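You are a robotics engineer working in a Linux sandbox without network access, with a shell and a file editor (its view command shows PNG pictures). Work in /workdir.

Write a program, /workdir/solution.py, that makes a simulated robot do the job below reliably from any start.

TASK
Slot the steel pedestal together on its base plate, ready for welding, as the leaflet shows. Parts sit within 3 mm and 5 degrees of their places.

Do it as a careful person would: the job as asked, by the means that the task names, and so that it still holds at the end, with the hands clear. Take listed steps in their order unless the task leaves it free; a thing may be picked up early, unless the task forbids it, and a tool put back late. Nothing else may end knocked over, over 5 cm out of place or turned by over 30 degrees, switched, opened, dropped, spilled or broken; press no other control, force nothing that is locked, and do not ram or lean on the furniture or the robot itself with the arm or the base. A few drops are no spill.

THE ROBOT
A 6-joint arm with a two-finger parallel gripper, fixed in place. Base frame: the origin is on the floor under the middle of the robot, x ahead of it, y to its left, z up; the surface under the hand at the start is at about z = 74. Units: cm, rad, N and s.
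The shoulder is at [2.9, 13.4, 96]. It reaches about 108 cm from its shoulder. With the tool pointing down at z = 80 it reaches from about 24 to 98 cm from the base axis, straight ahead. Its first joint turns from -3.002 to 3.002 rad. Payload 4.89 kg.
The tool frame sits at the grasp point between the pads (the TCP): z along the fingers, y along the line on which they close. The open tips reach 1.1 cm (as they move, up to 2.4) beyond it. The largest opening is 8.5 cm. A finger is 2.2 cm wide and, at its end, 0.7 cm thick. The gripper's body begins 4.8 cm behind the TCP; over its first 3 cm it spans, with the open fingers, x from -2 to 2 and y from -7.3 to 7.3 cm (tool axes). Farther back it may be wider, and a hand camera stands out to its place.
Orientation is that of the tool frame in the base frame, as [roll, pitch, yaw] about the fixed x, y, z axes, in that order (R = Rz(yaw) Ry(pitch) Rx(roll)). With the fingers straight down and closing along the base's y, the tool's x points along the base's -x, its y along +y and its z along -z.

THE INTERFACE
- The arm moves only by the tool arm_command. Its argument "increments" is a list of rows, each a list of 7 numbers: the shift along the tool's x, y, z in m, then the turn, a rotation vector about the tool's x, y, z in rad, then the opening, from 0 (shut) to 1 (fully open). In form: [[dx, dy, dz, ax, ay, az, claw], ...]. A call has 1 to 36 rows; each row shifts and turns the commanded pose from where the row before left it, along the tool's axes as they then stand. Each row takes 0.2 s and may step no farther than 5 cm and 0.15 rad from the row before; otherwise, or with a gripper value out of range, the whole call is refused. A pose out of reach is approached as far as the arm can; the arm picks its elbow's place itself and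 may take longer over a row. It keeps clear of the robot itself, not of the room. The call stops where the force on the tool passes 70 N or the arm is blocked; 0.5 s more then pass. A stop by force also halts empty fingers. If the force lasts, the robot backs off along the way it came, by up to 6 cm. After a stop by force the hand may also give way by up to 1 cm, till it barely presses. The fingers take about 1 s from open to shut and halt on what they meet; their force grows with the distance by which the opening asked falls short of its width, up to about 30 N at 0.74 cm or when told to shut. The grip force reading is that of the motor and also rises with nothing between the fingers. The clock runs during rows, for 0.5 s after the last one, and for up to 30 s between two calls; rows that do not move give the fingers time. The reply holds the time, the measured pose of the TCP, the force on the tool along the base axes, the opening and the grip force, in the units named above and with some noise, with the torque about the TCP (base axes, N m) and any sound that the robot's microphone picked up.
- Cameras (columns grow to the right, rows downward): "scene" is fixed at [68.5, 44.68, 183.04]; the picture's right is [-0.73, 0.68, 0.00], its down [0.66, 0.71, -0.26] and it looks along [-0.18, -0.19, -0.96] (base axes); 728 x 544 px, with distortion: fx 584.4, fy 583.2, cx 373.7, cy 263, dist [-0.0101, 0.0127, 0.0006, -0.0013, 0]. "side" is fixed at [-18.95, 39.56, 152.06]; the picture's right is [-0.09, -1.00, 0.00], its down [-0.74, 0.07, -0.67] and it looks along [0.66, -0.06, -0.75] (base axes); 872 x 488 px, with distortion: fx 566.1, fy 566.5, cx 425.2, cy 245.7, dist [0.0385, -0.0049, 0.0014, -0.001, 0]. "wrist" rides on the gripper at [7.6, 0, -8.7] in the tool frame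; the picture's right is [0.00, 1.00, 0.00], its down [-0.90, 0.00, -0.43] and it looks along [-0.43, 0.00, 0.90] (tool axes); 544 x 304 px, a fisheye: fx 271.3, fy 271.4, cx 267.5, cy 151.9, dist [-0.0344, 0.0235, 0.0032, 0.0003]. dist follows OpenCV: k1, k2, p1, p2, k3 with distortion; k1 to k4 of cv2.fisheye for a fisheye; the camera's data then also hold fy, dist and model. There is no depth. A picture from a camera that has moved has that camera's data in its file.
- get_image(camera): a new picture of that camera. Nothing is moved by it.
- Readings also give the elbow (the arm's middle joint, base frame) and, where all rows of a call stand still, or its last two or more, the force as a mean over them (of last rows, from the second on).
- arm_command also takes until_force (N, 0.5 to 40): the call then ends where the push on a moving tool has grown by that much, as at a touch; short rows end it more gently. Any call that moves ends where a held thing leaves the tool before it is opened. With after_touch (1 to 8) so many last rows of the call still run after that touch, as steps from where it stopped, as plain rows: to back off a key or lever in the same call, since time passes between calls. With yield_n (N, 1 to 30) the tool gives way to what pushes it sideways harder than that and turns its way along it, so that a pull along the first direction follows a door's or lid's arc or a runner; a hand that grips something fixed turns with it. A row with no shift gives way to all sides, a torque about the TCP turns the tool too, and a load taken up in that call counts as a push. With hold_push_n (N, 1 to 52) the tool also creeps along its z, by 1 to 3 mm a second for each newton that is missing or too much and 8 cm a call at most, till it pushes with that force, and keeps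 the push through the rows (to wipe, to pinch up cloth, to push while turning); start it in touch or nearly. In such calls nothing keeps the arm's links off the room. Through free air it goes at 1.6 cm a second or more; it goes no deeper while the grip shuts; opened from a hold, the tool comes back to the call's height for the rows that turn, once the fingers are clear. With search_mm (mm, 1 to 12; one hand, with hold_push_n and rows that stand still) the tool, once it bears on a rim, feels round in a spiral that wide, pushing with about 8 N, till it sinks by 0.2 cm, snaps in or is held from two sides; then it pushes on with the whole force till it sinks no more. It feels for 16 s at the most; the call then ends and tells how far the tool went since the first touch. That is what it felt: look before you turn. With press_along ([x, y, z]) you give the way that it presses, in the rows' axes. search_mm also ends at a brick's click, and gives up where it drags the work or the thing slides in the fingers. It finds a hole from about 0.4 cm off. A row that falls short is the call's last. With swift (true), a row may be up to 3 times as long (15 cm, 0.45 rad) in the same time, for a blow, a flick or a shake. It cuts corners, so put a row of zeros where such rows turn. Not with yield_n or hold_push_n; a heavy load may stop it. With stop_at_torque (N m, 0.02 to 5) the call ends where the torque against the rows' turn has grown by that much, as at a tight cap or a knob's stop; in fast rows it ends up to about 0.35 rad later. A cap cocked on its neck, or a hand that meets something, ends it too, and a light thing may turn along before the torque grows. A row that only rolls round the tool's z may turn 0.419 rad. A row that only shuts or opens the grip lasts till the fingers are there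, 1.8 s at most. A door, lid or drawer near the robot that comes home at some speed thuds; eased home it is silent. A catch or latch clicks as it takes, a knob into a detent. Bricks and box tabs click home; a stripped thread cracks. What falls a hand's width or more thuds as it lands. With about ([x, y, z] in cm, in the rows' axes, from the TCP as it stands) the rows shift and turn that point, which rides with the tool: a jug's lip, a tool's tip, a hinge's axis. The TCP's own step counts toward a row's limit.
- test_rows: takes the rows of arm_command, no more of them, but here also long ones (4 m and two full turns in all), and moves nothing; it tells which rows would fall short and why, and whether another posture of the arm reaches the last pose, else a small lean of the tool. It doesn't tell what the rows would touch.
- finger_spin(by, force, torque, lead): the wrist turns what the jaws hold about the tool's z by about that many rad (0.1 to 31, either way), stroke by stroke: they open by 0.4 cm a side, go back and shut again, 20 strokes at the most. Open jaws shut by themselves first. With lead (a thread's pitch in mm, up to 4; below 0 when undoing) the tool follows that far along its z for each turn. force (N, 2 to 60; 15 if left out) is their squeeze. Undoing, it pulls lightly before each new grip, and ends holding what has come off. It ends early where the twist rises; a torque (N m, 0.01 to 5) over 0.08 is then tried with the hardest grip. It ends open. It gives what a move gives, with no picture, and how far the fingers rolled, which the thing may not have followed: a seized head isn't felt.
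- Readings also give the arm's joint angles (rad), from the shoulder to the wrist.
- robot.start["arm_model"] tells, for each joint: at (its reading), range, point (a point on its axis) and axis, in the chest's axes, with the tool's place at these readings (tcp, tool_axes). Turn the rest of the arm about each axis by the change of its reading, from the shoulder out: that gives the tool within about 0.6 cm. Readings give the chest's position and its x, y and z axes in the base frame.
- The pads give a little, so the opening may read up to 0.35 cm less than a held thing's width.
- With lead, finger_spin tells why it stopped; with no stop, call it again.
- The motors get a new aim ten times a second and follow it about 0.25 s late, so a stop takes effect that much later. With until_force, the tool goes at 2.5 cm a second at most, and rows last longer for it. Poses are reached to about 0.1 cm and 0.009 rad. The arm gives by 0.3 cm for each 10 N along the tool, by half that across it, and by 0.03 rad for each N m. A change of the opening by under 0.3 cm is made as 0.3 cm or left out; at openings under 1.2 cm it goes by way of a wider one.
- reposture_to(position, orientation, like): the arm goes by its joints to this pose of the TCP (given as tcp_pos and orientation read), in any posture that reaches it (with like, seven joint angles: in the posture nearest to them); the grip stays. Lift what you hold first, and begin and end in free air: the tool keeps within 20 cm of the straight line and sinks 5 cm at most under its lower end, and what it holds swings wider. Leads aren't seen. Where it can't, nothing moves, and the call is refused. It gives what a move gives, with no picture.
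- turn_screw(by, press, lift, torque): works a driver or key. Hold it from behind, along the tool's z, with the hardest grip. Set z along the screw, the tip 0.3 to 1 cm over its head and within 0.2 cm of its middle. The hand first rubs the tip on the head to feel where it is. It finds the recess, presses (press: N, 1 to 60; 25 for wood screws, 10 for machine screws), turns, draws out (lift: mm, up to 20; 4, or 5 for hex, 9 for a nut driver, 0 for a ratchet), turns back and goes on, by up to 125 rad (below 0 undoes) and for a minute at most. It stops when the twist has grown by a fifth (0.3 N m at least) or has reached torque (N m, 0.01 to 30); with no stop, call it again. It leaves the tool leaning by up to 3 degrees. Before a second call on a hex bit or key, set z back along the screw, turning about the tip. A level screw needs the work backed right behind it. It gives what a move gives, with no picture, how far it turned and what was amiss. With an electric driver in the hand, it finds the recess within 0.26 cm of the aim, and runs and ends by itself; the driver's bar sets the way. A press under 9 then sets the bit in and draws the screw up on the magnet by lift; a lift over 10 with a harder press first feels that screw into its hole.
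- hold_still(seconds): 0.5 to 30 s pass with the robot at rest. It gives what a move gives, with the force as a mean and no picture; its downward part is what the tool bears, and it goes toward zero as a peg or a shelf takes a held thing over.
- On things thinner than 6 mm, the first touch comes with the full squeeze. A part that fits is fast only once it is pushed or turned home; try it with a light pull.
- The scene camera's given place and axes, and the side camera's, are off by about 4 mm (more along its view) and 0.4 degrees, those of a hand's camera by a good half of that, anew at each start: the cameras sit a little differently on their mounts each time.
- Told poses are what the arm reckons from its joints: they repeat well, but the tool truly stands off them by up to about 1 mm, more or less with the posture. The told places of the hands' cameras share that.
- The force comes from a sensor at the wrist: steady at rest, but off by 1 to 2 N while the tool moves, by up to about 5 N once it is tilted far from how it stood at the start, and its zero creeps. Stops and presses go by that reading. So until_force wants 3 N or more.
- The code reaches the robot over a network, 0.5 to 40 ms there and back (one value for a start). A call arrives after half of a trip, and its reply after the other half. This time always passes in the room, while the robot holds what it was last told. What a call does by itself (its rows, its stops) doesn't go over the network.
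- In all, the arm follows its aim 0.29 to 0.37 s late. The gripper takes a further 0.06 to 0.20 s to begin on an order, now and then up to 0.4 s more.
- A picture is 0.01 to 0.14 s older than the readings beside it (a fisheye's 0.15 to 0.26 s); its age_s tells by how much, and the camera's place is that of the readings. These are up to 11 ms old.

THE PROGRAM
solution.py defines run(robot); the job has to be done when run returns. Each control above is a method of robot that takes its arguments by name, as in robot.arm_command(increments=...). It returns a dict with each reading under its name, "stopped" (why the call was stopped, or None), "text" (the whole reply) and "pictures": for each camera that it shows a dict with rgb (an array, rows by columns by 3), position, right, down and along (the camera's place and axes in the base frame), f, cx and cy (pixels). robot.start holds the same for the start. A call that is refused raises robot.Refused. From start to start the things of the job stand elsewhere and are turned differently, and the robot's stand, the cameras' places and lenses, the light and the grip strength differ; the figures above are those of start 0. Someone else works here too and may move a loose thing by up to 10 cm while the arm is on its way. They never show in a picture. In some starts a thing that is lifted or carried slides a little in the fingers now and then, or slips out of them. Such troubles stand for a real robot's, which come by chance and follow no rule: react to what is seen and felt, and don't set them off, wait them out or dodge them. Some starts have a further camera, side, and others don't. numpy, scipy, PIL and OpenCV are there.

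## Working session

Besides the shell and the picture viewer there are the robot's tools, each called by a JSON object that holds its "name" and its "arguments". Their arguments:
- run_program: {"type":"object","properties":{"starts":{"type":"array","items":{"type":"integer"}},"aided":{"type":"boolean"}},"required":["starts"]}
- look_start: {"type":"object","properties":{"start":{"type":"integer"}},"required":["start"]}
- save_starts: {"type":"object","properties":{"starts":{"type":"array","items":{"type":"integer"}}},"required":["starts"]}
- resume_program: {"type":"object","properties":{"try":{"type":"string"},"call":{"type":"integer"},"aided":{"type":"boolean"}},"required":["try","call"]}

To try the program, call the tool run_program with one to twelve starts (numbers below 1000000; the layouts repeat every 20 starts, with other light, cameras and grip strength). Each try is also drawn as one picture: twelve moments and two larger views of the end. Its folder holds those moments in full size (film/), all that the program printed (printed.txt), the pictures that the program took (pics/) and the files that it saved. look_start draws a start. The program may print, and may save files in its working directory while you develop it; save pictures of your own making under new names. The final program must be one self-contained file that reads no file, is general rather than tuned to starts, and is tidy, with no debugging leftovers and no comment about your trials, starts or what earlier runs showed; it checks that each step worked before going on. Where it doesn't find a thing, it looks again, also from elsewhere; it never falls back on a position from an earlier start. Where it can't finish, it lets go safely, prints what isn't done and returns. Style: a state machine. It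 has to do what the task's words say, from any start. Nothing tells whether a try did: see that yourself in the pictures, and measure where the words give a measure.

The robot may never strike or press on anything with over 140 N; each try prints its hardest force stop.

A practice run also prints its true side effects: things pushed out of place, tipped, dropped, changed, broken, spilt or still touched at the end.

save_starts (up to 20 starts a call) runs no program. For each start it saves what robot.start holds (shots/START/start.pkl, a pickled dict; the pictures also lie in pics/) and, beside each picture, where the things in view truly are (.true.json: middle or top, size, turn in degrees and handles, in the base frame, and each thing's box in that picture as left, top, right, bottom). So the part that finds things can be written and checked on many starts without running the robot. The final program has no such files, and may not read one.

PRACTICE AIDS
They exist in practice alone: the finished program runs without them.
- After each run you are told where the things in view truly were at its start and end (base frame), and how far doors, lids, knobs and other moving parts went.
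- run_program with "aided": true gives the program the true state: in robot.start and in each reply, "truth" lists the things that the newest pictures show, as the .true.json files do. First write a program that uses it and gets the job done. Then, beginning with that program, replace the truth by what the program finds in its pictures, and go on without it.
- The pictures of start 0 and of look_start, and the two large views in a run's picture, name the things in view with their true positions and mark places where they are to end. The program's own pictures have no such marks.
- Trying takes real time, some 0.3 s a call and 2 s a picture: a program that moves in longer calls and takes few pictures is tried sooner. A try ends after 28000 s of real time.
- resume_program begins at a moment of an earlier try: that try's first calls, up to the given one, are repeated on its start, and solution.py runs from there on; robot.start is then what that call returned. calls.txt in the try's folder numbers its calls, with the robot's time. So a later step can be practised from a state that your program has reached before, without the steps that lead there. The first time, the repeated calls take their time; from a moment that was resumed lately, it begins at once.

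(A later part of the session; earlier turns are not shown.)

```bash
cd /workdir; cat src/p4_arm.py src/p5_plan.py
```

```text
# ---------------------------------------------------------------- the arm

WRIST_CAMERA, WRIST_VIEW = np.array([7.6, 0, -8.7]), np.array([-0.43, 0, 0.9])
FIRST_AXIS, SHOULDER_OFFSET, WRIST_LINK, HAND_LENGTH = np.array([6.0, 0, 96]), 13.4, 10.0, 24.2


class Trouble(Exception):
    """A step did not go as planned."""


def row_between(a, b):
    return [*(inv(a) @ b)[:3, 3] / 100, *turn_between(a, b)]


class Arm:
    """The robot's arm and cameras, spoken to in the work frame."""

    def __init__(self, robot):
        self.robot = robot
        self.reading = robot.start
        self.frame = pose_of(z=BENCH_HEIGHT)
        self.mount = np.eye(4)
        self.bias = np.zeros(3)
        self.eyes = []
        self.aim = self.pose
        self.opening = min(self.width, FULL_OPENING)
        self.fixed_cameras = [name for name in robot.start["pictures"] if name != "wrist"]

    @property
    def told(self):
        return pose_of(*self.reading["tcp_pos"], *self.reading["orientation"][::-1])

    @property
    def pose(self):
        return inv(self.frame) @ shifted(self.told, *self.bias)

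    @property
    def width(self):
        return self.reading["width"]

    @property
    def force(self):
        return self.reading["contact_force"] @ self.frame[:3, :3]

    def rebase(self, change):
        self.frame = self.frame @ change
        self.aim = inv(change) @ self.aim

    # ---- what it can reach

    def posture(self, poses):
        """How far out from the shoulder and how far over it the forearm ends, and the last joint's angle."""
        poses = self.frame @ poses
        x, y, z = (poses[..., :3, i] for i in range(3))
        wrist = poses[..., :3, 3] - HAND_LENGTH * z - FIRST_AXIS
        bearing = (np.arctan2(wrist[..., 1], wrist[..., 0])
                   - np.arcsin(np.minimum(1, SHOULDER_OFFSET / norm(wrist[..., :2], axis=-1))))
        outward = np.stack([np.cos(bearing), np.sin(bearing), 0 * bearing], -1)
        link = np.cross(np.cross([0, 0, 1], outward), z)
        end = wrist + WRIST_LINK * link / (norm(link, axis=-1, keepdims=True) + 1e-9)
        return (end * outward).sum(-1), end[..., 2], np.arctan2(-(link * y).sum(-1), (link * x).sum(-1))

    def twist(self, poses):
        return self.posture(poses)[2]

    def reaches(self, poses):
        out, up, twist = self.posture(poses)
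        return (out > 10) & (np.hypot(out, up) < 78.5) & (abs(twist) < 2.85)

    def turning(self, start, goal, shares):
        """Poses that far from start to goal, turned the way round that the last joint allows."""
        roll = self.twist(goal) - self.twist(start)
        swing = turn_between(start, goal @ pose_of(yaw=-roll))
        poses = start + np.multiply.outer(shares, goal - start)
        turns = Rotation.from_rotvec(np.outer(shares, swing)) * Rotation.from_rotvec(np.outer(shares, [0, 0, roll]))
        poses[:, :3, :3] = start[:3, :3] @ turns.as_matrix()
        return poses

    def can_visit(self, *goals):
        """Asks the robot whether it could go through these poses."""
        poses = [self.aim]
        for goal in goals:
            poses += list(self.turning(poses[-1], goal, np.arange(1, 6) / 5))
        rows = [[*map(float, row_between(a, b)), 0.0] for a, b in zip(poses, poses[1:])]
        try:
            return not self.robot.test_rows(increments=rows).get("would fall short")
        except self.robot.Refused:
            return False

    # ---- seeing

    def picture(self, data):
        picture = Picture(data)
        return picture.posed(inv(self.frame) @ picture.pose)

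    def look(self, camera="wrist"):
        data = self.robot.get_image(camera=camera)["pictures"][camera]
        picture = self.picture(data)
        if camera != "wrist":
            return picture
        self.eyes.append((self.told, np.array(data["position"])))
        return picture.posed(picture.pose @ self.mount)

    def find_bias(self):
        """How far the TCP's readings lie, sideways, from where the wrist camera's places put it."""
        terms = np.vstack([np.c_[told[:2, :3], np.eye(2)] for told, _ in self.eyes] + [[0, 0, 1, 0, 0]])
        gaps = np.concatenate([eye[:2] - told[:2, 3] for told, eye in self.eyes] + [WRIST_CAMERA[2:]])
        self.bias[:2] = np.linalg.lstsq(terms, gaps, rcond=None)[0][3:]

    # ---- moving

    def send(self, goals, step, still=0, **options):
        """Runs rows through these poses; gives why they were stopped, or None."""
        rows, claw = [], float(np.clip(self.opening / FULL_OPENING, 0, 1))
        for goal in goals:
            for pose in poses_between(self.aim, goal, step):
                rows.append([*map(float, row_between(self.aim, pose)), claw])
                self.aim = pose
        rows += [[0.0] * 6 + [claw]] * still
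        for first in range(0, len(rows), 36):
            try:
                self.reading = self.robot.arm_command(increments=rows[first:first + 36], **options)
            except self.robot.Refused as refusal:
                self.aim = self.pose
                raise Trouble(refusal)
            if self.reading["stopped"]:
                self.aim = self.pose
                return self.reading["stopped"]
        return None

    def move(self, *goals, step=4.0, still=0):
        """Goes through free air by way of these poses."""
        stopped = self.send(goals, step, still)
        pose = self.pose
        gap, turn = self.aim[:3, 3] - pose[:3, 3], turn_between(pose, self.aim)
        if stopped or norm(gap) > 2.0 or norm(turn) > 0.2:
            self.aim = pose
            raise Trouble(stopped or "the arm fell short of its aim")
        self.aim = shifted(pose, *np.clip(gap, -0.07, 0.07))
        self.aim[:3, :3] = pose[:3, :3] @ Rotation.from_rotvec(np.clip(turn, -0.005, 0.005)).as_matrix()

    def feel(self, goal, force, step=0.25):
        """Goes slowly toward a pose; tells whether a touch stopped it."""
        stopped = self.send([goal], step, until_force=force)
        if stopped and "left the tool" in stopped:
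            raise Trouble(stopped)
        return bool(stopped)

    def settle(self, goal, height=0.15):
        """Corrects what the last move left between the hand and this pose."""
        for _ in range(3):
            turned = norm(turn_between(self.pose, goal)) > 0.006
            if not turned and (abs(self.pose - goal)[:3, 3] < (0.045, 0.045, height)).all():
                break
            self.aim = self.pose if turned else shifted(self.aim, *(self.pose - self.aim)[:3, 3])
            self.move(goal, still=1)

    def grip(self, opening):
        self.opening = opening
        self.send([], 1.0, still=3)


# ---------------------------------------------------------------- room for the hand

LOAD_FLOOR, TRAVEL, HIGH = 3.2, 15.5, 36.0
ROOM, RELEASE_GAP, SHOVE_GAP, APPROACH = 1.0, 0.9, 0.3, 4.5
SCOOP_SLOPE, SCOOP_OPENING, SCOOP_DEPTH = np.radians(40), 1.9, 1.1
SPOTS = [(-28, -1.5, RACK_TOP), (-28, 4.5, RACK_TOP), (24.5, -0.5, RACK_TOP), (24.5, 4.5, RACK_TOP),
         (0, -14, 0), (29.5, -11, 2.4)]


def hand_spheres(*openings):
    """Balls (x, y, z, radius) in the tool frame that cover the hand at these openings."""
    side = []
    for opening in openings:
        half, tip = opening / 2, finger_reach(opening)
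        side += ([(x, half + 0.35, tip - z, 0.35) for x in (-0.75, 0, 0.75) for z in (0.35, 0.9)]
                 + [(x, half + 0.6, tip - z, 0.6) for x in (-0.5, 0.5) for z in (1.6, 2.4, 3.2)]
                 + [(x, half + 1.9, tip - 5.3, 1.3) for x in (-0.7, 0.7)]
                 + [(0, y, z, 2.0) for y in (1.5, 4.1 + 0.28 * half) for z in (-6.3, -8.5)])
    body = ([(0, 0, z, 4.5) for z in (-10, -14, -18)]
            + [(0, 0, -24, 7.0), (8.2, 0, -10, 2.3), (5, 0, -12, 2.2), (-4.8, 0, -11.5, 3.0)])
    return np.array(side + [(x, -y, z, radius) for x, y, z, radius in side] + body)


def hand_boxes(hand, opening):
    """What the wrist camera sees of the hand: its links and its fingers."""
    return [(hand @ pose_of(z=-5), np.array([2, 7.3, 3])), (hand, np.array([1.1, opening / 2 + 1.2, 2.4]))]


def part_spheres(kind, pose=np.eye(4)):
    """Balls that cover a part in that pose."""
    axes = [np.linspace(low + 0.2, high - 0.2, int((high - low) / 1.2 + 1.5)) for low, high in zip(kind.low, kind.high)]
    points = carried(pose, list(product(*axes)))
    return np.c_[points, np.full(len(points), 0.2)]


def clearance(poses, spheres, boxes):
    """For each pose, the least gap between the balls that ride on it and the boxes (pose, half sizes)."""
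    centres = spheres[:, :3] @ poses[:, :3, :3].transpose(0, 2, 1) + poses[:, None, :3, 3]
    least = np.full(len(poses), np.inf)
    for pose, half in boxes:
        beyond = abs((centres - pose[:3, 3]) @ pose[:3, :3]) - half
        gaps = norm(np.maximum(beyond, 0), axis=-1) + np.minimum(beyond.max(-1), 0) - spheres[:, 3]
        least = np.minimum(least, gaps.min(-1))
    return least


def looking_at(point, heading, distance, lean=0.0):
    """The hand's pose that has the point in the middle of the wrist picture."""
    return hand_at(*point, heading, lean) @ pose_of(*(-WRIST_VIEW * distance - WRIST_CAMERA))


def raised(part, angle):
    """The pose of a flat plate whose top edge has been raised by that angle, about its bottom edge."""
    hinge = pose_of(0, part.kind.low[1], part.kind.low[2])
    return part.pose @ hinge @ pose_of(roll=-angle) @ inv(hinge)


def scoop_poses(part, grip):
    """The hand with its fingers round a flat plate's top edge, and where it has lifted that edge."""
    pinch = shifted(grip.hand, z=-SCOOP_DEPTH - grip.tips[2, 3])
    under = pose_of(y=-0.2, roll=-SCOOP_SLOPE) @ pose_of(y=SCOOP_OPENING / 2 - 0.12)
    return part.pose @ under @ pinch, raised(part, SCOOP_SLOPE) @ pinch


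def ledges(kind, shelves):
    """Flat poses on the shelves (boxes) in which a plate's top edge sticks out over their edge."""
    flat, poses = kind.resting(LYING), []
    flat = shifted(flat, y=-flat[1, 3] - (1.3 if kind is LUG else 1.5))
    for (shelf, half), quarter in product(shelves, range(4)):
        along, across = np.roll(half[:2], quarter)
        play = along - min(kind.high[0] + 0.5, 5.5)
        poses += [shelf @ pose_of(yaw=quarter * QUARTER) @ shifted(flat, offset, -across, half[2])
                  for offset in np.linspace(-play, play, 7) if play > 0]
    return poses


@dataclass(eq=False)
class Plan:
    grip: Grip
    goal: Part
    means: str = "grasp"     # or "scoop", or "shove"


class Planner:
    """Knows what stands where, and finds grips, places and ways that leave the hand room."""

    def __init__(self, arm):
        self.arm = arm
        self.leaflet = None
        self.base = np.eye(4)
        self.loose = [Part(kind, pose) for kind in ORDER for pose in kind.stores]
        self.empty = [Part(kind, pose) for kind in ORDER for pose in kind.seats]
        self.seated = []

    def move_base(self, base):
        for seat in self.empty + self.seated:
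            seat.pose = base @ inv(self.base) @ seat.pose
        self.base = base

    def shelves(self):
        """The racks, and the top plate while it waits on its stand."""
        stand = Part(TOP_PLATE, TOP_PLATE.stores[0])
        return RACK_BOXES[:2] + [part.box for part in self.loose if part.kind is TOP_PLATE and part.sits_at(stand, 1)]

    def fixtures(self):
        return [BENCH_BOX, (self.base @ BASE_BOX[0], BASE_BOX[1]), *RACK_BOXES]

    def obstacles(self, but=None):
        parts = [part.box for part in self.loose + self.seated if part is not but]
        return self.fixtures() + WALL_BOXES + leaflet_boxes(self.leaflet) + parts

    def known_above(self, level, but=None):
        return leaflet_boxes(self.leaflet) + [part.box for part in self.loose + self.seated
                                              if part is not but and part.middle[2] > level + 0.2]

    def clutter(self, level):
        """The boxes of the known things that would hide or mimic a part resting at that level."""
        racks = [box for rack in RACKS for box in rim_boxes(np.eye(4), *rack, RACK_TOP)]
        return self.known_above(level) + racks + rim_boxes(self.base, *BASE, BASE_TOP)

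    def support(self, part):
        """The height of the bench, base plate or shelf under the part's middle."""
        return max((pose[2, 3] + half[2] for pose, half in self.fixtures() + self.shelves()
                    if (abs(carried(inv(pose), part.middle)[:2]) < half[:2]).all() and pose[2, 3] < part.bottom), default=0)

    def rate(self, hands, spheres, part=None):
        """How well these poses suit the hand; minus infinity for those that it can't take."""
        arm, merits = self.arm, np.full(len(hands), -np.inf)
        lean = np.arccos(np.clip(-hands[:, 2, 2], -1, 1))
        which = np.flatnonzero((lean < 1.0) & arm.reaches(hands) & arm.reaches(shifted(hands, z=8)))
        hands = shifted(hands[which], z=0.2)
        room = clearance(hands, spheres, self.obstacles(part))
        ease = np.minimum(room, 2 * clearance(hands, spheres, leaflet_boxes(self.leaflet)) - 2.8).clip(max=0.8)
        merits[which] = np.where(room > 0.12, ease - lean[which] - 0.1 * abs(arm.twist(hands)), -np.inf)
        return merits

    # ---- grips and goals

    def plan(self, part):
        """A grip and a goal for the part: its seat if it can be, else a rest that is nearer to that."""
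        kind, others = part.kind, [other.box for other in self.loose if other is not part]
        seats = [seat for seat in self.empty
                 if seat.kind is kind and clearance(seat.pose[None], part_spheres(kind), others)[0] > -0.1]
        picks, flat = self.picks(part, part), kind not in RINGS and part.rest == LYING and abs(part.pose[2, 1]) > 0.3
        plan = self.pair(part, picks, seats, part)
        if not plan and flat:
            plan = self.scoop(part, seats) or self.pair(part, picks, self.free(part, ledges(kind, self.shelves()), 1.0), part, True)
        elif not plan and part.rest != UPRIGHT:
            plan = self.pair(part, picks, self.spots(part, part.rest - QUARTER), part)
        return plan or self.pair(part, picks, self.spots(part, part.rest), part) or self.shove(part)

    def scoop(self, part, seats):
        """A plan to raise a flat plate by its overhanging top edge and take it to one of the seats."""
        grip = part.pose[2, 2] ** 2 < 0.02 and self.scoop_grip(part)
        plan = grip and self.pair(Part(part.kind, raised(part, QUARTER)), [(0, grip)], seats, part)
        return plan and replace(plan, means="scoop")

    def picks(self, part, but):
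        """The grips for which there is room on the part, each with its merit."""
        picks, turns = [], part.kind.turns
        for grip in part.kind.grips:
            merits = self.rate(part.pose @ turns @ grip.hand, hand_spheres(grip.opening, grip.width), but)
            if merits.max() > -np.inf:
                picks.append((merits.max() - grip.cost, replace(grip, tips=turns[merits.argmax()] @ grip.tips)))
        return picks

    def free(self, part, poses, margin):
        """The part in those of the poses where it would keep that far from all but what it rests on."""
        goals, spheres = [Part(part.kind, pose) for pose in poses], part_spheres(part.kind)
        return [goal for goal in goals
                if clearance(shifted(goal.pose[None], z=0.2), spheres, self.obstacles(part))[0] > 0.1
                and clearance(goal.pose[None], spheres, self.known_above(goal.bottom, part))[0] > margin]

    def spots(self, part, rest):
        """Places with room all round where the part could be put down that way."""
        poses = [pose_of(x, y, z, yaw) @ part.kind.resting(rest) for x, y, z in SPOTS
                 for yaw in np.radians((0, -45, 45, -90, 90) if rest == LYING else (0,))
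                 if (z <= RACK_TOP or part.kind is TOP_PLATE) and np.hypot(*part.middle[:2] - (x, y)) > 2]
        return self.free(part, poses, margin=2.0)

    def shove(self, part):
        """A plan to push a hemmed-in part along, with the shut fingertips, to where it can be gripped."""
        points, shut = carried(part.pose, part.kind.edges[:, :3]), hand_spheres(0)
        yaw, best = np.arctan2(part.pose[1, 0], part.pose[0, 0]), (-np.inf, None)
        for quarter, skew, distance in product(range(4), (0, -0.4, 0.4), (3, 5, 8, 12)):
            angle = yaw + quarter * QUARTER + skew
            track = pose_of(*part.middle[:2], 0, angle)
            shift, goal = distance * track[:3, 0], part.moved(*distance * track[:3, 0])
            way = np.array([shifted(part.pose, *share * shift + (0, 0, 0.3)) for share in np.linspace(0, 1, 9)])
            room = clearance(way, part_spheres(part.kind), self.obstacles(part))
            if room.min() < min(room[0], 0.2) - 0.05 or not on_bench(goal.middle, 6):
                continue
            local = carried(inv(track), points)
            local = local[abs(local[:, 1]) < 1.1]
            rear = local[local[:, 0] < local[:, 0].min() + 0.4].min(0)
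            tips = np.array([track @ hand_at(rear[0] - SHOVE_GAP - 1.1, 0, rear[2], turn * QUARTER, lean)
                             for turn, lean in product(range(4), (0, -0.25, 0.25))])
            hands = shifted(tips @ pose_of(z=-finger_reach(0)), z=0.3)
            merits = sum(self.rate(shifted(hands, *share * shift), shut, part) for share in (0, 0.5, 1)) / 3
            if merits.max() > -np.inf:
                merit = merits.max() + max((merit for merit, _ in self.picks(goal, part)), default=-np.inf)
                merit -= distance / 20 + abs(skew) + abs(self.support(goal) - self.support(part)) / 2
                if merit > best[0]:
                    best = merit, Plan(Grip(inv(part.pose) @ tips[merits.argmax()], 0), goal, "shove")
        return best[1]

    def pair(self, part, picks, goals, but, scoopable=False):
        """The best plan that takes the part with one of the picks (merit, grip) to one of the goals."""
        if not goals:
            return None
        turns, options = part.kind.turns, []
        poses = np.array([goal.pose @ turns for goal in goals]).reshape(-1, 4, 4)
        ways = norm(poses[:, :3, 3] - part.pose[:3, 3], axis=1)
        for merit, grip in picks:
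            hands = poses @ grip.hand
            roll = abs(self.arm.twist(hands) - self.arm.twist(part.pose @ grip.hand))
            merits = self.rate(hands, hand_spheres(grip.width + RELEASE_GAP, grip.width), but)
            merits += merit - ways / 200 - 0.15 * roll
            for goal, row in zip(goals, merits.reshape(len(goals), -1)):
                if row.max() > -np.inf:
                    options.append((row.max(), grip, goal, goal.pose @ turns[row.argmax()]))
        for _, grip, goal, pose in sorted(options, key=lambda option: -option[0]):
            if scoopable and not self.scoop_grip(goal, but):
                continue
            if self.arm.can_visit(part.pose @ grip.hand, pose @ grip.hand):
                goal.pose = pose
                return Plan(grip, goal)
        return None

    def scoop_grip(self, part, but=None):
        """The pinch with which a finger gets under the top edge of this flat plate, or None."""
        for turn in part.kind.turns:
            grip = replace(part.kind.grips[0], tips=turn @ part.kind.grips[0].tips)
            under, lifted = scoop_poses(part, grip)
            hands = np.array([under @ pose_of(z=-4), under, lifted, raised(part, QUARTER) @ grip.hand])
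            if self.rate(hands, hand_spheres(SCOOP_OPENING), but or part).min() > -np.inf and self.arm.can_visit(*hands):
                return grip
        return None

    # ---- views and ways

    def viewpoint(self, point, heading, distance):
        """A free pose from which the wrist camera looks at the point, as nearly as wished."""
        options = list(product((0, -0.3, 0.3, -0.7, 0.7), (0, 0.25, 0.5, 0.75), (0, 4, 9, 15)))
        hands = np.array([looking_at(point, heading + turn, distance + back, lean) for turn, lean, back in options])
        spheres = hand_spheres(FULL_OPENING)
        spheres[:, 3] += 1.5
        merits = self.rate(hands, spheres) - [abs(turn) + back / 12 for turn, _, back in options]
        return hands[merits.argmax()] if merits.max() > -np.inf else None

    def route(self, goal, least, part=None, held=None):
        """Poses that lead up, across and down to a goal. A load is kept low and is led round the pedestal."""
        arm, start = self.arm, self.arm.aim
        spheres, boxes = hand_spheres(arm.opening), self.obstacles(part if held is not None else None)
        if held is not None:
            spheres = np.vstack([spheres, part_spheres(part.kind, held)])
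            boxes.append(block(0, 0, 400, 400, LOAD_FLOOR))
        samples = arm.turning(start, goal, np.linspace(0, 1, 9))
        angle = sum(norm(turn_between(a, b)) for a, b in zip(samples, samples[1:]))

        def lack(poses):
            return np.maximum(ROOM - clearance(poses, spheres, boxes), 0.6 * ROOM * ~arm.reaches(poses))

        def over(pose):
            heights = pose[2, 3] + np.arange(0, 20, 0.5)
            costs = 50 * lack(np.array([at_height(pose, z) for z in heights])) + abs(heights - least)
            return heights[costs.argmin()]

        def along(corners, step):
            """Poses along a line of corners (x, y, z, share of the turn)."""
            points = []
            for a, b in zip(corners, corners[1:]):
                count = int(np.ceil(max(norm((b - a)[:3]) / step, (b - a)[3] * angle / 0.13)))
                points += list(np.linspace(a, b, count + 1)[1:])
            points = np.array(points or corners[-1:])
            poses = arm.turning(start, goal, points[:, 3])
            poses[:, :3, 3] = points[:, :3]
            return poses

        def length(corners):
            return norm(np.diff(corners[:, :3], axis=0), axis=1) @ (corners[1:, 2] + corners[:-1, 2]) ** 2

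        (x0, y0, z0), (x1, y1, z1) = start[:3, 3], goal[:3, 3]
        near = max(0.0, 1 - 11 / (np.hypot(x1 - x0, y1 - y0) + 1e-6))
        ways = [[], [(x0 + near * (x1 - x0), y0 + near * (y1 - y0), near)]]
        for lane in (-12, 2, 12):
            ways += [[(x0, lane, 0)], [(x1, lane, 1)], [(x0, lane, 0), (x1, lane, 1)]]
        first, last, routes = over(start), over(goal), []
        for level, way in product(min(first, last) + np.arange(0, 20, 2.0), ways):
            corners = [(x0, y0, z, 0) for z in (z0, first, max(first, level))] + [(x, y, level, s) for x, y, s in way]
            x, y, z, share = corners[-1]
            corners += [(x, y, max(last, z), share)] + [(x1, y1, z, 1) for z in (max(last, level), last, z1)]
            routes.append(np.array(corners))
        best = (ROOM, None)
        for route in sorted(routes, key=length):
            best = min(best, (lack(along(route[1:-1], 1.5)).max(), route), key=lambda option: option[0])
            if best[0] == 0:
                break
        if best[1] is None:
            raise Trouble("there is no free way")
        return along(best[1], 3.0)
```

```bash
cd /workdir; cat src/p6_job.py
```

```text
# ---------------------------------------------------------------- the job

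PROBES = 24
LOW_LEVEL = 0.7
STRETCHES = [(x, y, LOW_LEVEL) for x in (-40, -20, 2, 24, 46) for y in (-13, 5, 21)]
PERCHES = [(0, 0, 6.2), (0, 0, 3.5), (-28, 0, 6.4), (24.5, 2, 5.4), (29.5, -11, 2.9)]    # on top of other parts


@dataclass(eq=False)
class Lead:
    """A place to look at: for a part of one kind, or with no kind for whatever is missing."""
    promise: float
    place: np.ndarray
    kind: Kind = None
    heading: float = QUARTER


class Job:
    """The state machine: each state does one step, checks it and gives the next state."""

    def __init__(self, robot):
        self.arm = Arm(robot)
        self.world = Planner(self.arm)
        self.overview = [self.arm.picture(data) for data in robot.start["pictures"].values()]
        self.leads = []
        self.given_up = []
        self.part = self.plan = self.held = self.lead = self.just_found = None
        self.calibrated = False
        self.tries = Counter()

    def run(self):
        state = self.survey
        while state:
            try:
                state = state()
            except Trouble as trouble:
                print("trouble:", trouble)
                state = self.recover
        for name, number in Counter(seat.kind.name for seat in self.world.empty).items():
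            print(f"not done: {number} x {name} not seen in place")

    def count(self, what):
        """How often this has been tried before."""
        self.tries[what] += 1
        return self.tries[what] - 1

    # ---- helpers

    def travel(self, goal, least=0.0):
        self.arm.move(*self.world.route(goal, least, self.part, self.held), still=2)

    def view(self, place, headings, distance):
        """Pictures of a place from those of these sides that the arm can get to."""
        self.arm.opening, pictures = FULL_OPENING, []
        for heading in headings:
            hand = self.world.viewpoint(place, heading, distance)
            if hand is not None:
                self.travel(hand)
                pictures.append(self.arm.look())
        return pictures

    def missing(self, kind):
        return sum(seat.kind is kind for seat in self.world.empty) > sum(part.kind is kind for part in self.world.loose)

    def begin_search(self, near, stretches):
        """Lists the stretches to look over, the nearest first and each from three sides."""
        self.leads = [lead for lead in self.leads if lead.kind]
        self.leads += [Lead(promise - norm(np.subtract(place, near)) / 300, np.array(place), None, QUARTER + turn)
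                       for place in stretches for promise, turn in ((0.65, 0), (0.45, -0.8), (0.3, 0.8))]

    def look_for(self, kind, *places):
        """Starts a search for a part of that kind, with these places first."""
        self.begin_search(places[0], STRETCHES + PERCHES)
        self.leads += [Lead(1.0, np.array(place), kind) for place in places]

    def lose(self, *places):
        """Forgets where the present part is, so that it is looked for."""
        self.world.loose.remove(self.part)
        self.look_for(self.part.kind, *places)
        self.part = self.held = None

    def find(self, kind, place):
        """Looks closely at a place from three sides; gives a new part of that kind that lies there, or None."""
        world = self.world
        pictures = self.view(place + (0, 0, kind.resting(UPRIGHT)[2, 3] / 3), QUARTER + np.array([-0.9, 0, 0.9]), 23)
        seats = [seat for seat in world.empty if seat.kind is kind and norm((seat.middle - place)[:2]) < 5]
        for part in identify(pictures, kind, place, world.clutter(place[2]), seats) if len(pictures) > 1 else []:
            if all(norm(part.middle - other.middle) > (1 if other.kind is kind else 0.4) for other in world.loose + world.seated):
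                part = part.levelled()
                gap = world.support(part) - part.bottom
                if abs(gap) < 0.3 and abs(part.pose[2, 2] - np.cos(part.rest)) < 1e-6:
                    part = part.moved(z=gap)
                return measure(pictures, part, ON_THE_LEVEL)[0]
        return None

    def check(self, seat, picture):
        """Sees whether a part is in its seat; if it is not seen there, it is looked for."""
        world = self.world
        if not confirm(picture, seat):
            world.seated.remove(seat)
            world.empty = sorted(world.empty + [seat], key=lambda seat: ORDER.index(seat.kind))
            self.look_for(seat.kind, seat.foot)

    def follow_base(self, picture):
        """Measures the base plate, which lies loose, past the hand and the parts; tells whether it was seen."""
        arm, world = self.arm, self.world
        parts = world.loose + world.seated + [Part(self.part.kind, arm.pose @ self.held)]
        hidden = picture.covered(hand_boxes(arm.pose, arm.width) + [part.box for part in parts])

        def fit(base):
            top = shifted(base, z=BASE_TOP)
            outline = BASE_OUTLINE[picture.sample(hidden, carried(top, [BASE_OUTLINE[:, :3]]), 1)[0] == 0]
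            numbers, share = fit_edges(lambda numbers: [(picture, placed(top @ pose_of(*numbers), outline))],
                                       np.zeros(4), (0.5, 0.5, 0, 0.05), dull_steel, (5, 3, 2, 1.5))
            return base @ pose_of(*numbers), share

        base, share = fit(world.base)
        if share < 0.75:
            centred = shifted(world.base, *-world.base[:3, 3])
            rim = placed(shifted(centred, z=BASE_TOP), BASE_RIM)
            shifts = match_outline(picture, not_bench, rim, world.base[:3, 3], 11, np.pi)
            base, share = max((fit(shift @ centred) for _, shift in shifts), key=lambda fit: fit[1], default=(base, 0))
        seat = carried(inv(world.base), self.plan.goal.middle)
        if share >= 0.75 and norm(carried(base, seat) - self.plan.goal.middle) > 0.08:
            world.move_base(base)
        return share >= 0.75

    def overlook_base(self):
        """Measures the base plate from where all of it shows; tells whether it had moved."""
        before = self.plan.goal.middle
        self.travel(hand_at(0, -3, 20, QUARTER))
        return self.follow_base(self.arm.look()) and norm(self.plan.goal.middle - before) > 0.1

    def touch_down(self, hand, bottom):
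        """Goes across to a pose and feels down from there; gives the height of the touch, or None."""
        arm = self.arm
        free = arm.force
        arm.move(at_height(arm.aim, hand[2, 3]), hand, step=0.8, still=1)
        if norm((arm.force - free)[:2]) < 3:
            arm.settle(hand)
        return arm.pose[2, 3] if arm.feel(at_height(arm.aim, bottom), 5, step=0.2) else None

    def feel_home(self, hand, depth, rim):
        """Tries the likeliest places round the hand's till the part sinks that far below the rim."""
        arm, bottom, top = self.arm, hand[2, 3] - 0.6, rim + 0.4
        span = np.linspace(-0.45, 0.45, 31)
        offsets = grid(span, span, 0).reshape(-1, 3)
        odds = prior = np.exp(-norm(offsets, axis=1) / 0.12)
        for _ in range(PROBES):
            height = self.touch_down(at_height(shifted(hand, *offsets[odds.argmax()]), top), bottom)
            if height is None:
                break
            caught = rim - depth + 0.2 < height < rim - 0.08
            if caught:
                arm.feel(at_height(arm.aim, bottom), 14, step=0.2)
                height = arm.pose[2, 3]
            if height < rim - depth + 0.2:
                return True
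            gaps = norm(offsets[:, :2] - (arm.pose - hand)[:2, 3], axis=1)
            odds = odds * np.interp(gaps, (0.04, 0.09, 0.17, 0.3), (0.05, 1, 1, 0.3) if caught else (0.03, 0.2, 1, 1))
            if height > rim + 0.25:
                odds, rim = prior, height
            top = max(rim + 0.4, height + depth + 0.3)
        return False

    # ---- states

    def survey(self):
        """Finds the fixture and the leaflet; looks from further places while it doesn't."""
        arm, attempt = self.arm, self.count("survey")
        if attempt > 4:
            return self.finish
        arm.move(at_height(arm.aim, HIGH))
        if attempt:
            bearing = (0.7, 0.0, 1.4, -0.7)[attempt - 1]
            lookout = pose_of(yaw=bearing) @ hand_at(45, 0, BENCH_HEIGHT + HIGH + 5, 0)
            arm.move(*arm.turning(arm.aim, inv(arm.frame) @ lookout, [0.33, 0.67, 1]), still=2)
            self.overview += [arm.look(camera) for camera in ("wrist", *arm.fixed_cameras)]
        fixture, score = find_fixture([picture.posed(pose_of(z=-BENCH_HEIGHT) @ arm.frame @ picture.pose)
                                       for picture in self.overview])
        if score < 0.6:
            return self.survey
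        self.rebase(inv(arm.frame) @ pose_of(z=BENCH_HEIGHT) @ fixture)
        arm.move(*arm.turning(arm.aim, hand_at(0, -8, HIGH, QUARTER, 0.2), [0.33, 0.67, 1]), still=2)
        self.overview += [arm.look(camera) for camera in ("wrist", *arm.fixed_cameras)]
        self.world.leaflet, score = find_leaflet(self.overview)
        return self.calibrate if score > 0.15 else self.survey

    def rebase(self, change):
        self.arm.rebase(change)
        self.overview = [picture.posed(inv(change) @ picture.pose) for picture in self.overview]
        if self.world.leaflet is not None:
            self.world.leaflet = inv(change) @ self.world.leaflet

    def calibrate(self):
        """Measures the base plate and how the wrist camera sits, from several sides and a touch."""
        arm, middle = self.arm, (0, 0, BASE_TOP)
        arm.mount, arm.opening = np.eye(4), FULL_OPENING
        pictures = []

        def take(heading, distance, aside=0.0):
            self.travel(shifted(looking_at(middle, np.radians(heading), distance), x=aside))
            pictures.append(arm.look())

        def views(numbers, outline=BASE_OUTLINE):
            plate_edges = placed(pose_of(*numbers[:4]), outline)
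            return [(picture.posed(picture.pose @ pose_of(*numbers[4:])), plate_edges) for picture in pictures]

        take(90, 28)
        spread = [3, 3, 0.3, 0.1] + [0] * 6
        numbers, _ = fit_edges(lambda numbers: views(numbers, BASE_RIM), [*middle] + [0] * 7, spread, not_bench, (24, 12, 6))
        numbers, share = fit_edges(views, numbers, spread, dull_steel, (5, 3, 2))
        if share < 0.5:
            return self.survey
        middle = (*numbers[:2], BASE_TOP)
        for side in ((0, 25), (0, 19), (90, 21, -13), (90, 21, 13), (170, 25), (170, 19), (90, 18)):
            take(*side)
        arm.find_bias()
        arm.grip(0)
        reach = finger_reach(0)
        tips_down = hand_at(*middle[:2], BASE_TOP + reach, QUARTER)
        arm.move(shifted(tips_down, z=1.5))
        if not arm.feel(shifted(tips_down, z=-1.5), 4, step=0.1):
            return self.survey
        numbers[2] = arm.pose[2, 3] - reach
        arm.move(shifted(arm.aim, z=3))
        spread = [3, 3, 0, 0.1, 1, 1, 1, 0.02, 0.02, 0.02]
        numbers, share = fit_edges(views, numbers, spread, dull_steel, (8, 5, 3, 2, 1.5))
        if share < 0.6:
            return self.survey
        arm.mount = pose_of(*numbers[4:])
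        self.rebase(pose_of(*numbers[:4]) @ pose_of(z=-BASE_TOP))
        self.calibrated = True
        self.begin_search((*RACKS[1][:2], 0), STRETCHES)
        return self.choose

    def choose(self):
        """Looks for what is missing; then takes the next part in the leaflet's order."""
        world = self.world
        kinds = [seat.kind for seat in world.empty if seat.kind not in self.given_up]
        if not kinds:
            return self.review if self.count("review") < 1 else self.finish
        wanted = [kind for kind in kinds if self.missing(kind)]
        self.leads = [lead for lead in self.leads if lead.kind in wanted or wanted and not lead.kind]
        if self.leads:
            self.lead = max(self.leads, key=lambda lead: lead.promise)
            self.leads.remove(self.lead)
            return self.examine if self.lead.kind else self.scan
        kind = kinds[0]
        if self.count(kind) < 8 + 4 * len(kind.seats):
            for self.part in [part for part in world.loose if part.kind is kind]:
                self.plan = world.plan(self.part)
                if self.plan:
                    return self.approach
        self.given_up.append(kind)
        return self.choose if ORDER.index(kind) > ORDER.index(TOP_PLATE) else self.finish

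    def scan(self):
        """Looks over a stretch of the bench and notes what resembles a missing part."""
        place = self.lead.place
        for picture, kind in product(self.view(place, [self.lead.heading], 29), filter(self.missing, ORDER)):
            noted = []
            poses = map(kind.resting, kind.rests)
            for score, part in sightings(picture, kind, poses, place, 13, self.world.clutter(place[2])):
                spot = np.array([*part.middle[:2], place[2]])
                if score > 0.33 and on_bench(spot, 1) and all(norm(spot - lead.place) > 2.5 for lead in noted):
                    noted.append(Lead(score, spot, kind))
            self.leads += noted[:4]
        return self.choose

    def examine(self):
        """Follows up a lead."""
        kind, place = self.lead.kind, self.lead.place
        self.leads = [lead for lead in self.leads if lead.kind is not kind or norm(lead.place - place) > 1.2]
        part = self.just_found = self.find(kind, place)
        seat = part and next((seat for seat in self.world.empty if seat.kind is kind and part.sits_at(seat, 0.3)), None)
        if seat:
            self.world.empty.remove(seat)
            self.world.seated.append(seat)
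        elif part:
            self.world.loose.insert(0, part)
        return self.choose

    def approach(self):
        """Comes to the part and measures it afresh, since it may have been moved."""
        arm, part, grip = self.arm, self.part, self.plan.grip
        hand = part.pose @ grip.hand
        step, arm.opening, hand = {"grasp": (self.grasp, grip.opening, hand), "shove": (self.shove, 0, hand),
                                   "scoop": (self.scoop, SCOOP_OPENING, scoop_poses(part, grip)[0])}[self.plan.means]
        trusted, self.just_found = part is self.just_found, None
        self.travel(hand @ pose_of(z=-APPROACH), TRAVEL)
        found = confirm(arm.look(), part)
        if not found and not trusted:
            self.lose(part.foot)
            return self.choose
        if found and part.rest == UPRIGHT:
            part.pose = found.pose
        return step

    def shove(self):
        """Sets the fingertips down behind the part and pushes it into the open."""
        arm, part, goal = self.arm, self.part, self.plan.goal
        hand, shift = part.pose @ self.plan.grip.hand, goal.middle - part.middle
        arm.move(hand @ pose_of(z=-1.5), step=1.0)
        if arm.feel(shifted(hand, z=-0.1), 4, step=0.15) and arm.pose[2, 3] > hand[2, 3] + 0.6:
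            raise Trouble("the fingers met something")
        arm.move(shifted(arm.pose, z=0.1), still=1)
        arm.feel(shifted(arm.aim, *shift * (1 + 2 * SHOVE_GAP / norm(shift))), 6, step=0.4)
        self.lose(goal.foot, part.foot)
        arm.move(shifted(arm.aim, *-0.5 * shift / norm(shift)) @ pose_of(z=-4), step=1.0)
        return self.choose

    def scoop(self):
        """Pinches a flat plate's overhanging top edge and swings the plate upright."""
        arm, part, grip = self.arm, self.part, self.plan.grip
        under, lifted = scoop_poses(part, grip)
        arm.move(under @ pose_of(z=-2), step=0.8, still=1)
        arm.settle(under @ pose_of(z=-2), height=0.05)
        arm.feel(under, 5, step=0.3)
        if norm((arm.pose - under)[:3, 3]) > 0.5:
            raise Trouble("the finger did not get under the plate")
        arm.grip(0)
        arm.move(shifted(lifted, z=0.2), step=0.3, still=1)
        self.close(grip)
        held = inv(lifted) @ raised(part, SCOOP_SLOPE)
        swing = [shifted(raised(part, angle) @ inv(held), z=0.6) for angle in np.linspace(SCOOP_SLOPE, QUARTER, 12)]
        arm.move(*swing, still=1)
        if not arm.feel(shifted(arm.aim, z=-2), 4, step=0.15):
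            raise Trouble("the plate did not come to stand")
        part.pose = raised(part, QUARTER)
        arm.grip(grip.width + RELEASE_GAP)
        return self.grasp

    def close(self, grip):
        self.arm.grip(0)
        if abs(self.arm.width - grip.width) > 0.3:
            raise Trouble("the grip missed")

    def grasp(self):
        """Goes in along the fingers, closes them and lifts the part clear."""
        arm, grip = self.arm, self.plan.grip
        hand = self.part.pose @ grip.hand
        start = hand @ pose_of(z=(inv(hand) @ arm.pose)[2, 3] + 0.3)
        arm.move(start, still=1)
        arm.settle(start)
        growth = finger_reach(grip.width) - finger_reach(arm.opening)
        if grip.shallow:
            arm.move(hand @ pose_of(z=-0.8), step=0.6)
        touched = arm.feel(hand @ pose_of(z=(growth + 0.3) * grip.shallow), 5, step=0.1 if grip.shallow else 0.5)
        if (inv(hand) @ arm.pose)[2, 3] < -0.5:
            raise Trouble("the fingers met something")
        if touched or grip.shallow:
            clear = arm.pose @ pose_of(z=-growth - 0.07)
            arm.move(clear, still=1)
            arm.settle(clear, height=0.05)
        self.close(grip)
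        x, _, z = (inv(arm.pose) @ hand)[:3, 3]
        self.held = pose_of(x, 0, z) @ inv(grip.hand)
        arm.move(shifted(arm.aim, z=2), step=0.5)
        return self.carry

    def carry(self):
        """Takes the part to just over its goal."""
        arm, world, goal = self.arm, self.world, self.plan.goal
        if goal not in world.empty:
            self.travel(shifted(goal.pose @ inv(self.held), z=3.2))
            return self.set_down
        entry = 5.1 if goal.kind is END_PLATE else goal.kind.depth
        self.travel(shifted(goal.pose @ inv(self.held), z=entry + 3.2))
        before, picture = goal.middle, arm.look()
        if not self.follow_base(picture) and self.count(self.plan) < 1:
            self.overlook_base()
            return self.carry
        if norm(goal.middle - before) > 1:
            return self.carry
        if goal.kind is TOP_PLATE:
            found, share = measure([picture], Part(TOP_PLATE, arm.pose @ self.held), (0.3, 0.3, 0.3, 0.01, 0.05, 0.05))
            if share > 0.6:
                self.held = inv(arm.pose) @ found.pose
        return self.insert

    def insert(self):
        """Touches down beside the opening, which shows how the part has slid, and then feels it home."""
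        arm, seat = self.arm, self.plan.goal
        hand, hover, depth = seat.pose @ inv(self.held), arm.aim[2, 3], seat.kind.depth
        outward, (along, across) = (seat.pose - self.world.base)[:3, 3] * (1, 1, 0), seat.pose[:3, :2].T
        aside = outward / norm(outward) if seat.kind in RINGS else along + across * np.copysign(1, across @ outward)
        rim = self.touch_down(at_height(shifted(hand, *0.6 * aside), hover), hand[2, 3] + depth - 0.6)
        if rim is not None and self.feel_home(hand, depth, rim):
            return self.release
        arm.move(at_height(arm.aim, hover + 2), step=0.8)
        return self.carry if self.overlook_base() and self.count(self.plan) < 3 else self.put_aside

    def put_aside(self):
        """Finds a place to put the held part down, so that it can be gripped anew."""
        part = Part(self.part.kind, self.arm.pose @ self.held)
        self.plan = self.world.pair(part, [(0, self.plan.grip)], self.world.spots(self.part, part.rest), self.part)
        return self.carry if self.plan else self.finish

    def set_down(self):
        self.arm.feel(shifted(self.plan.goal.pose @ inv(self.held), z=-0.8), 4, step=0.15)
        return self.release

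    def release(self):
        arm, world, goal = self.arm, self.world, self.plan.goal
        arm.grip(self.plan.grip.width + RELEASE_GAP)
        if goal in world.empty:
            world.loose.remove(self.part)
            world.empty.remove(goal)
            world.seated.append(goal)
            self.part = self.held = None
        else:
            self.lose(goal.foot)
        arm.move(arm.aim @ pose_of(z=-4), step=1.0)
        return self.inspect if goal in world.seated else self.choose

    def inspect(self):
        """Checks that the part has stayed in its seat."""
        self.arm.move(shifted(self.arm.aim, z=4), still=2)
        self.check(self.plan.goal, self.arm.look())
        return self.choose

    def review(self):
        """Checks once more the parts that a knock could have unseated."""
        for seat in [seat for seat in self.world.seated if seat.kind in (LUG, *RINGS)]:
            for picture in self.view(seat.middle, [QUARTER], 20):
                self.check(seat, picture)
        return self.choose

    def recover(self):
        """Gets clear after a trouble. A part that is still held goes on; any other is looked for anew."""
        arm = self.arm
        if self.count("recover") > 25:
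            return self.finish
        if self.held is not None and abs(arm.width - self.plan.grip.width) < 0.3:
            arm.move(shifted(arm.aim, z=6), step=1.0)
            return self.carry if self.count(self.part) < 2 else self.put_aside
        if self.part in self.world.loose:
            self.lose((*arm.pose[:2, 3], LOW_LEVEL), self.part.foot)
        arm.grip(min(FULL_OPENING, max(arm.width + RELEASE_GAP, arm.opening)))
        arm.send([arm.aim @ pose_of(z=-4)], 1.0)
        arm.aim = arm.pose
        return self.choose if self.calibrated else self.survey

    def finish(self):
        """Puts down what is still held and takes the hand clear."""
        arm = self.arm
        if self.held is not None:
            arm.send([at_height(arm.aim, 2.5)], 0.3, until_force=4)
            arm.grip(min(FULL_OPENING, arm.width + RELEASE_GAP))
        arm.send([at_height(arm.aim, max(arm.aim[2, 3], 22))], 2.0)
        return None


def run(robot):
    Job(robot).run()
```

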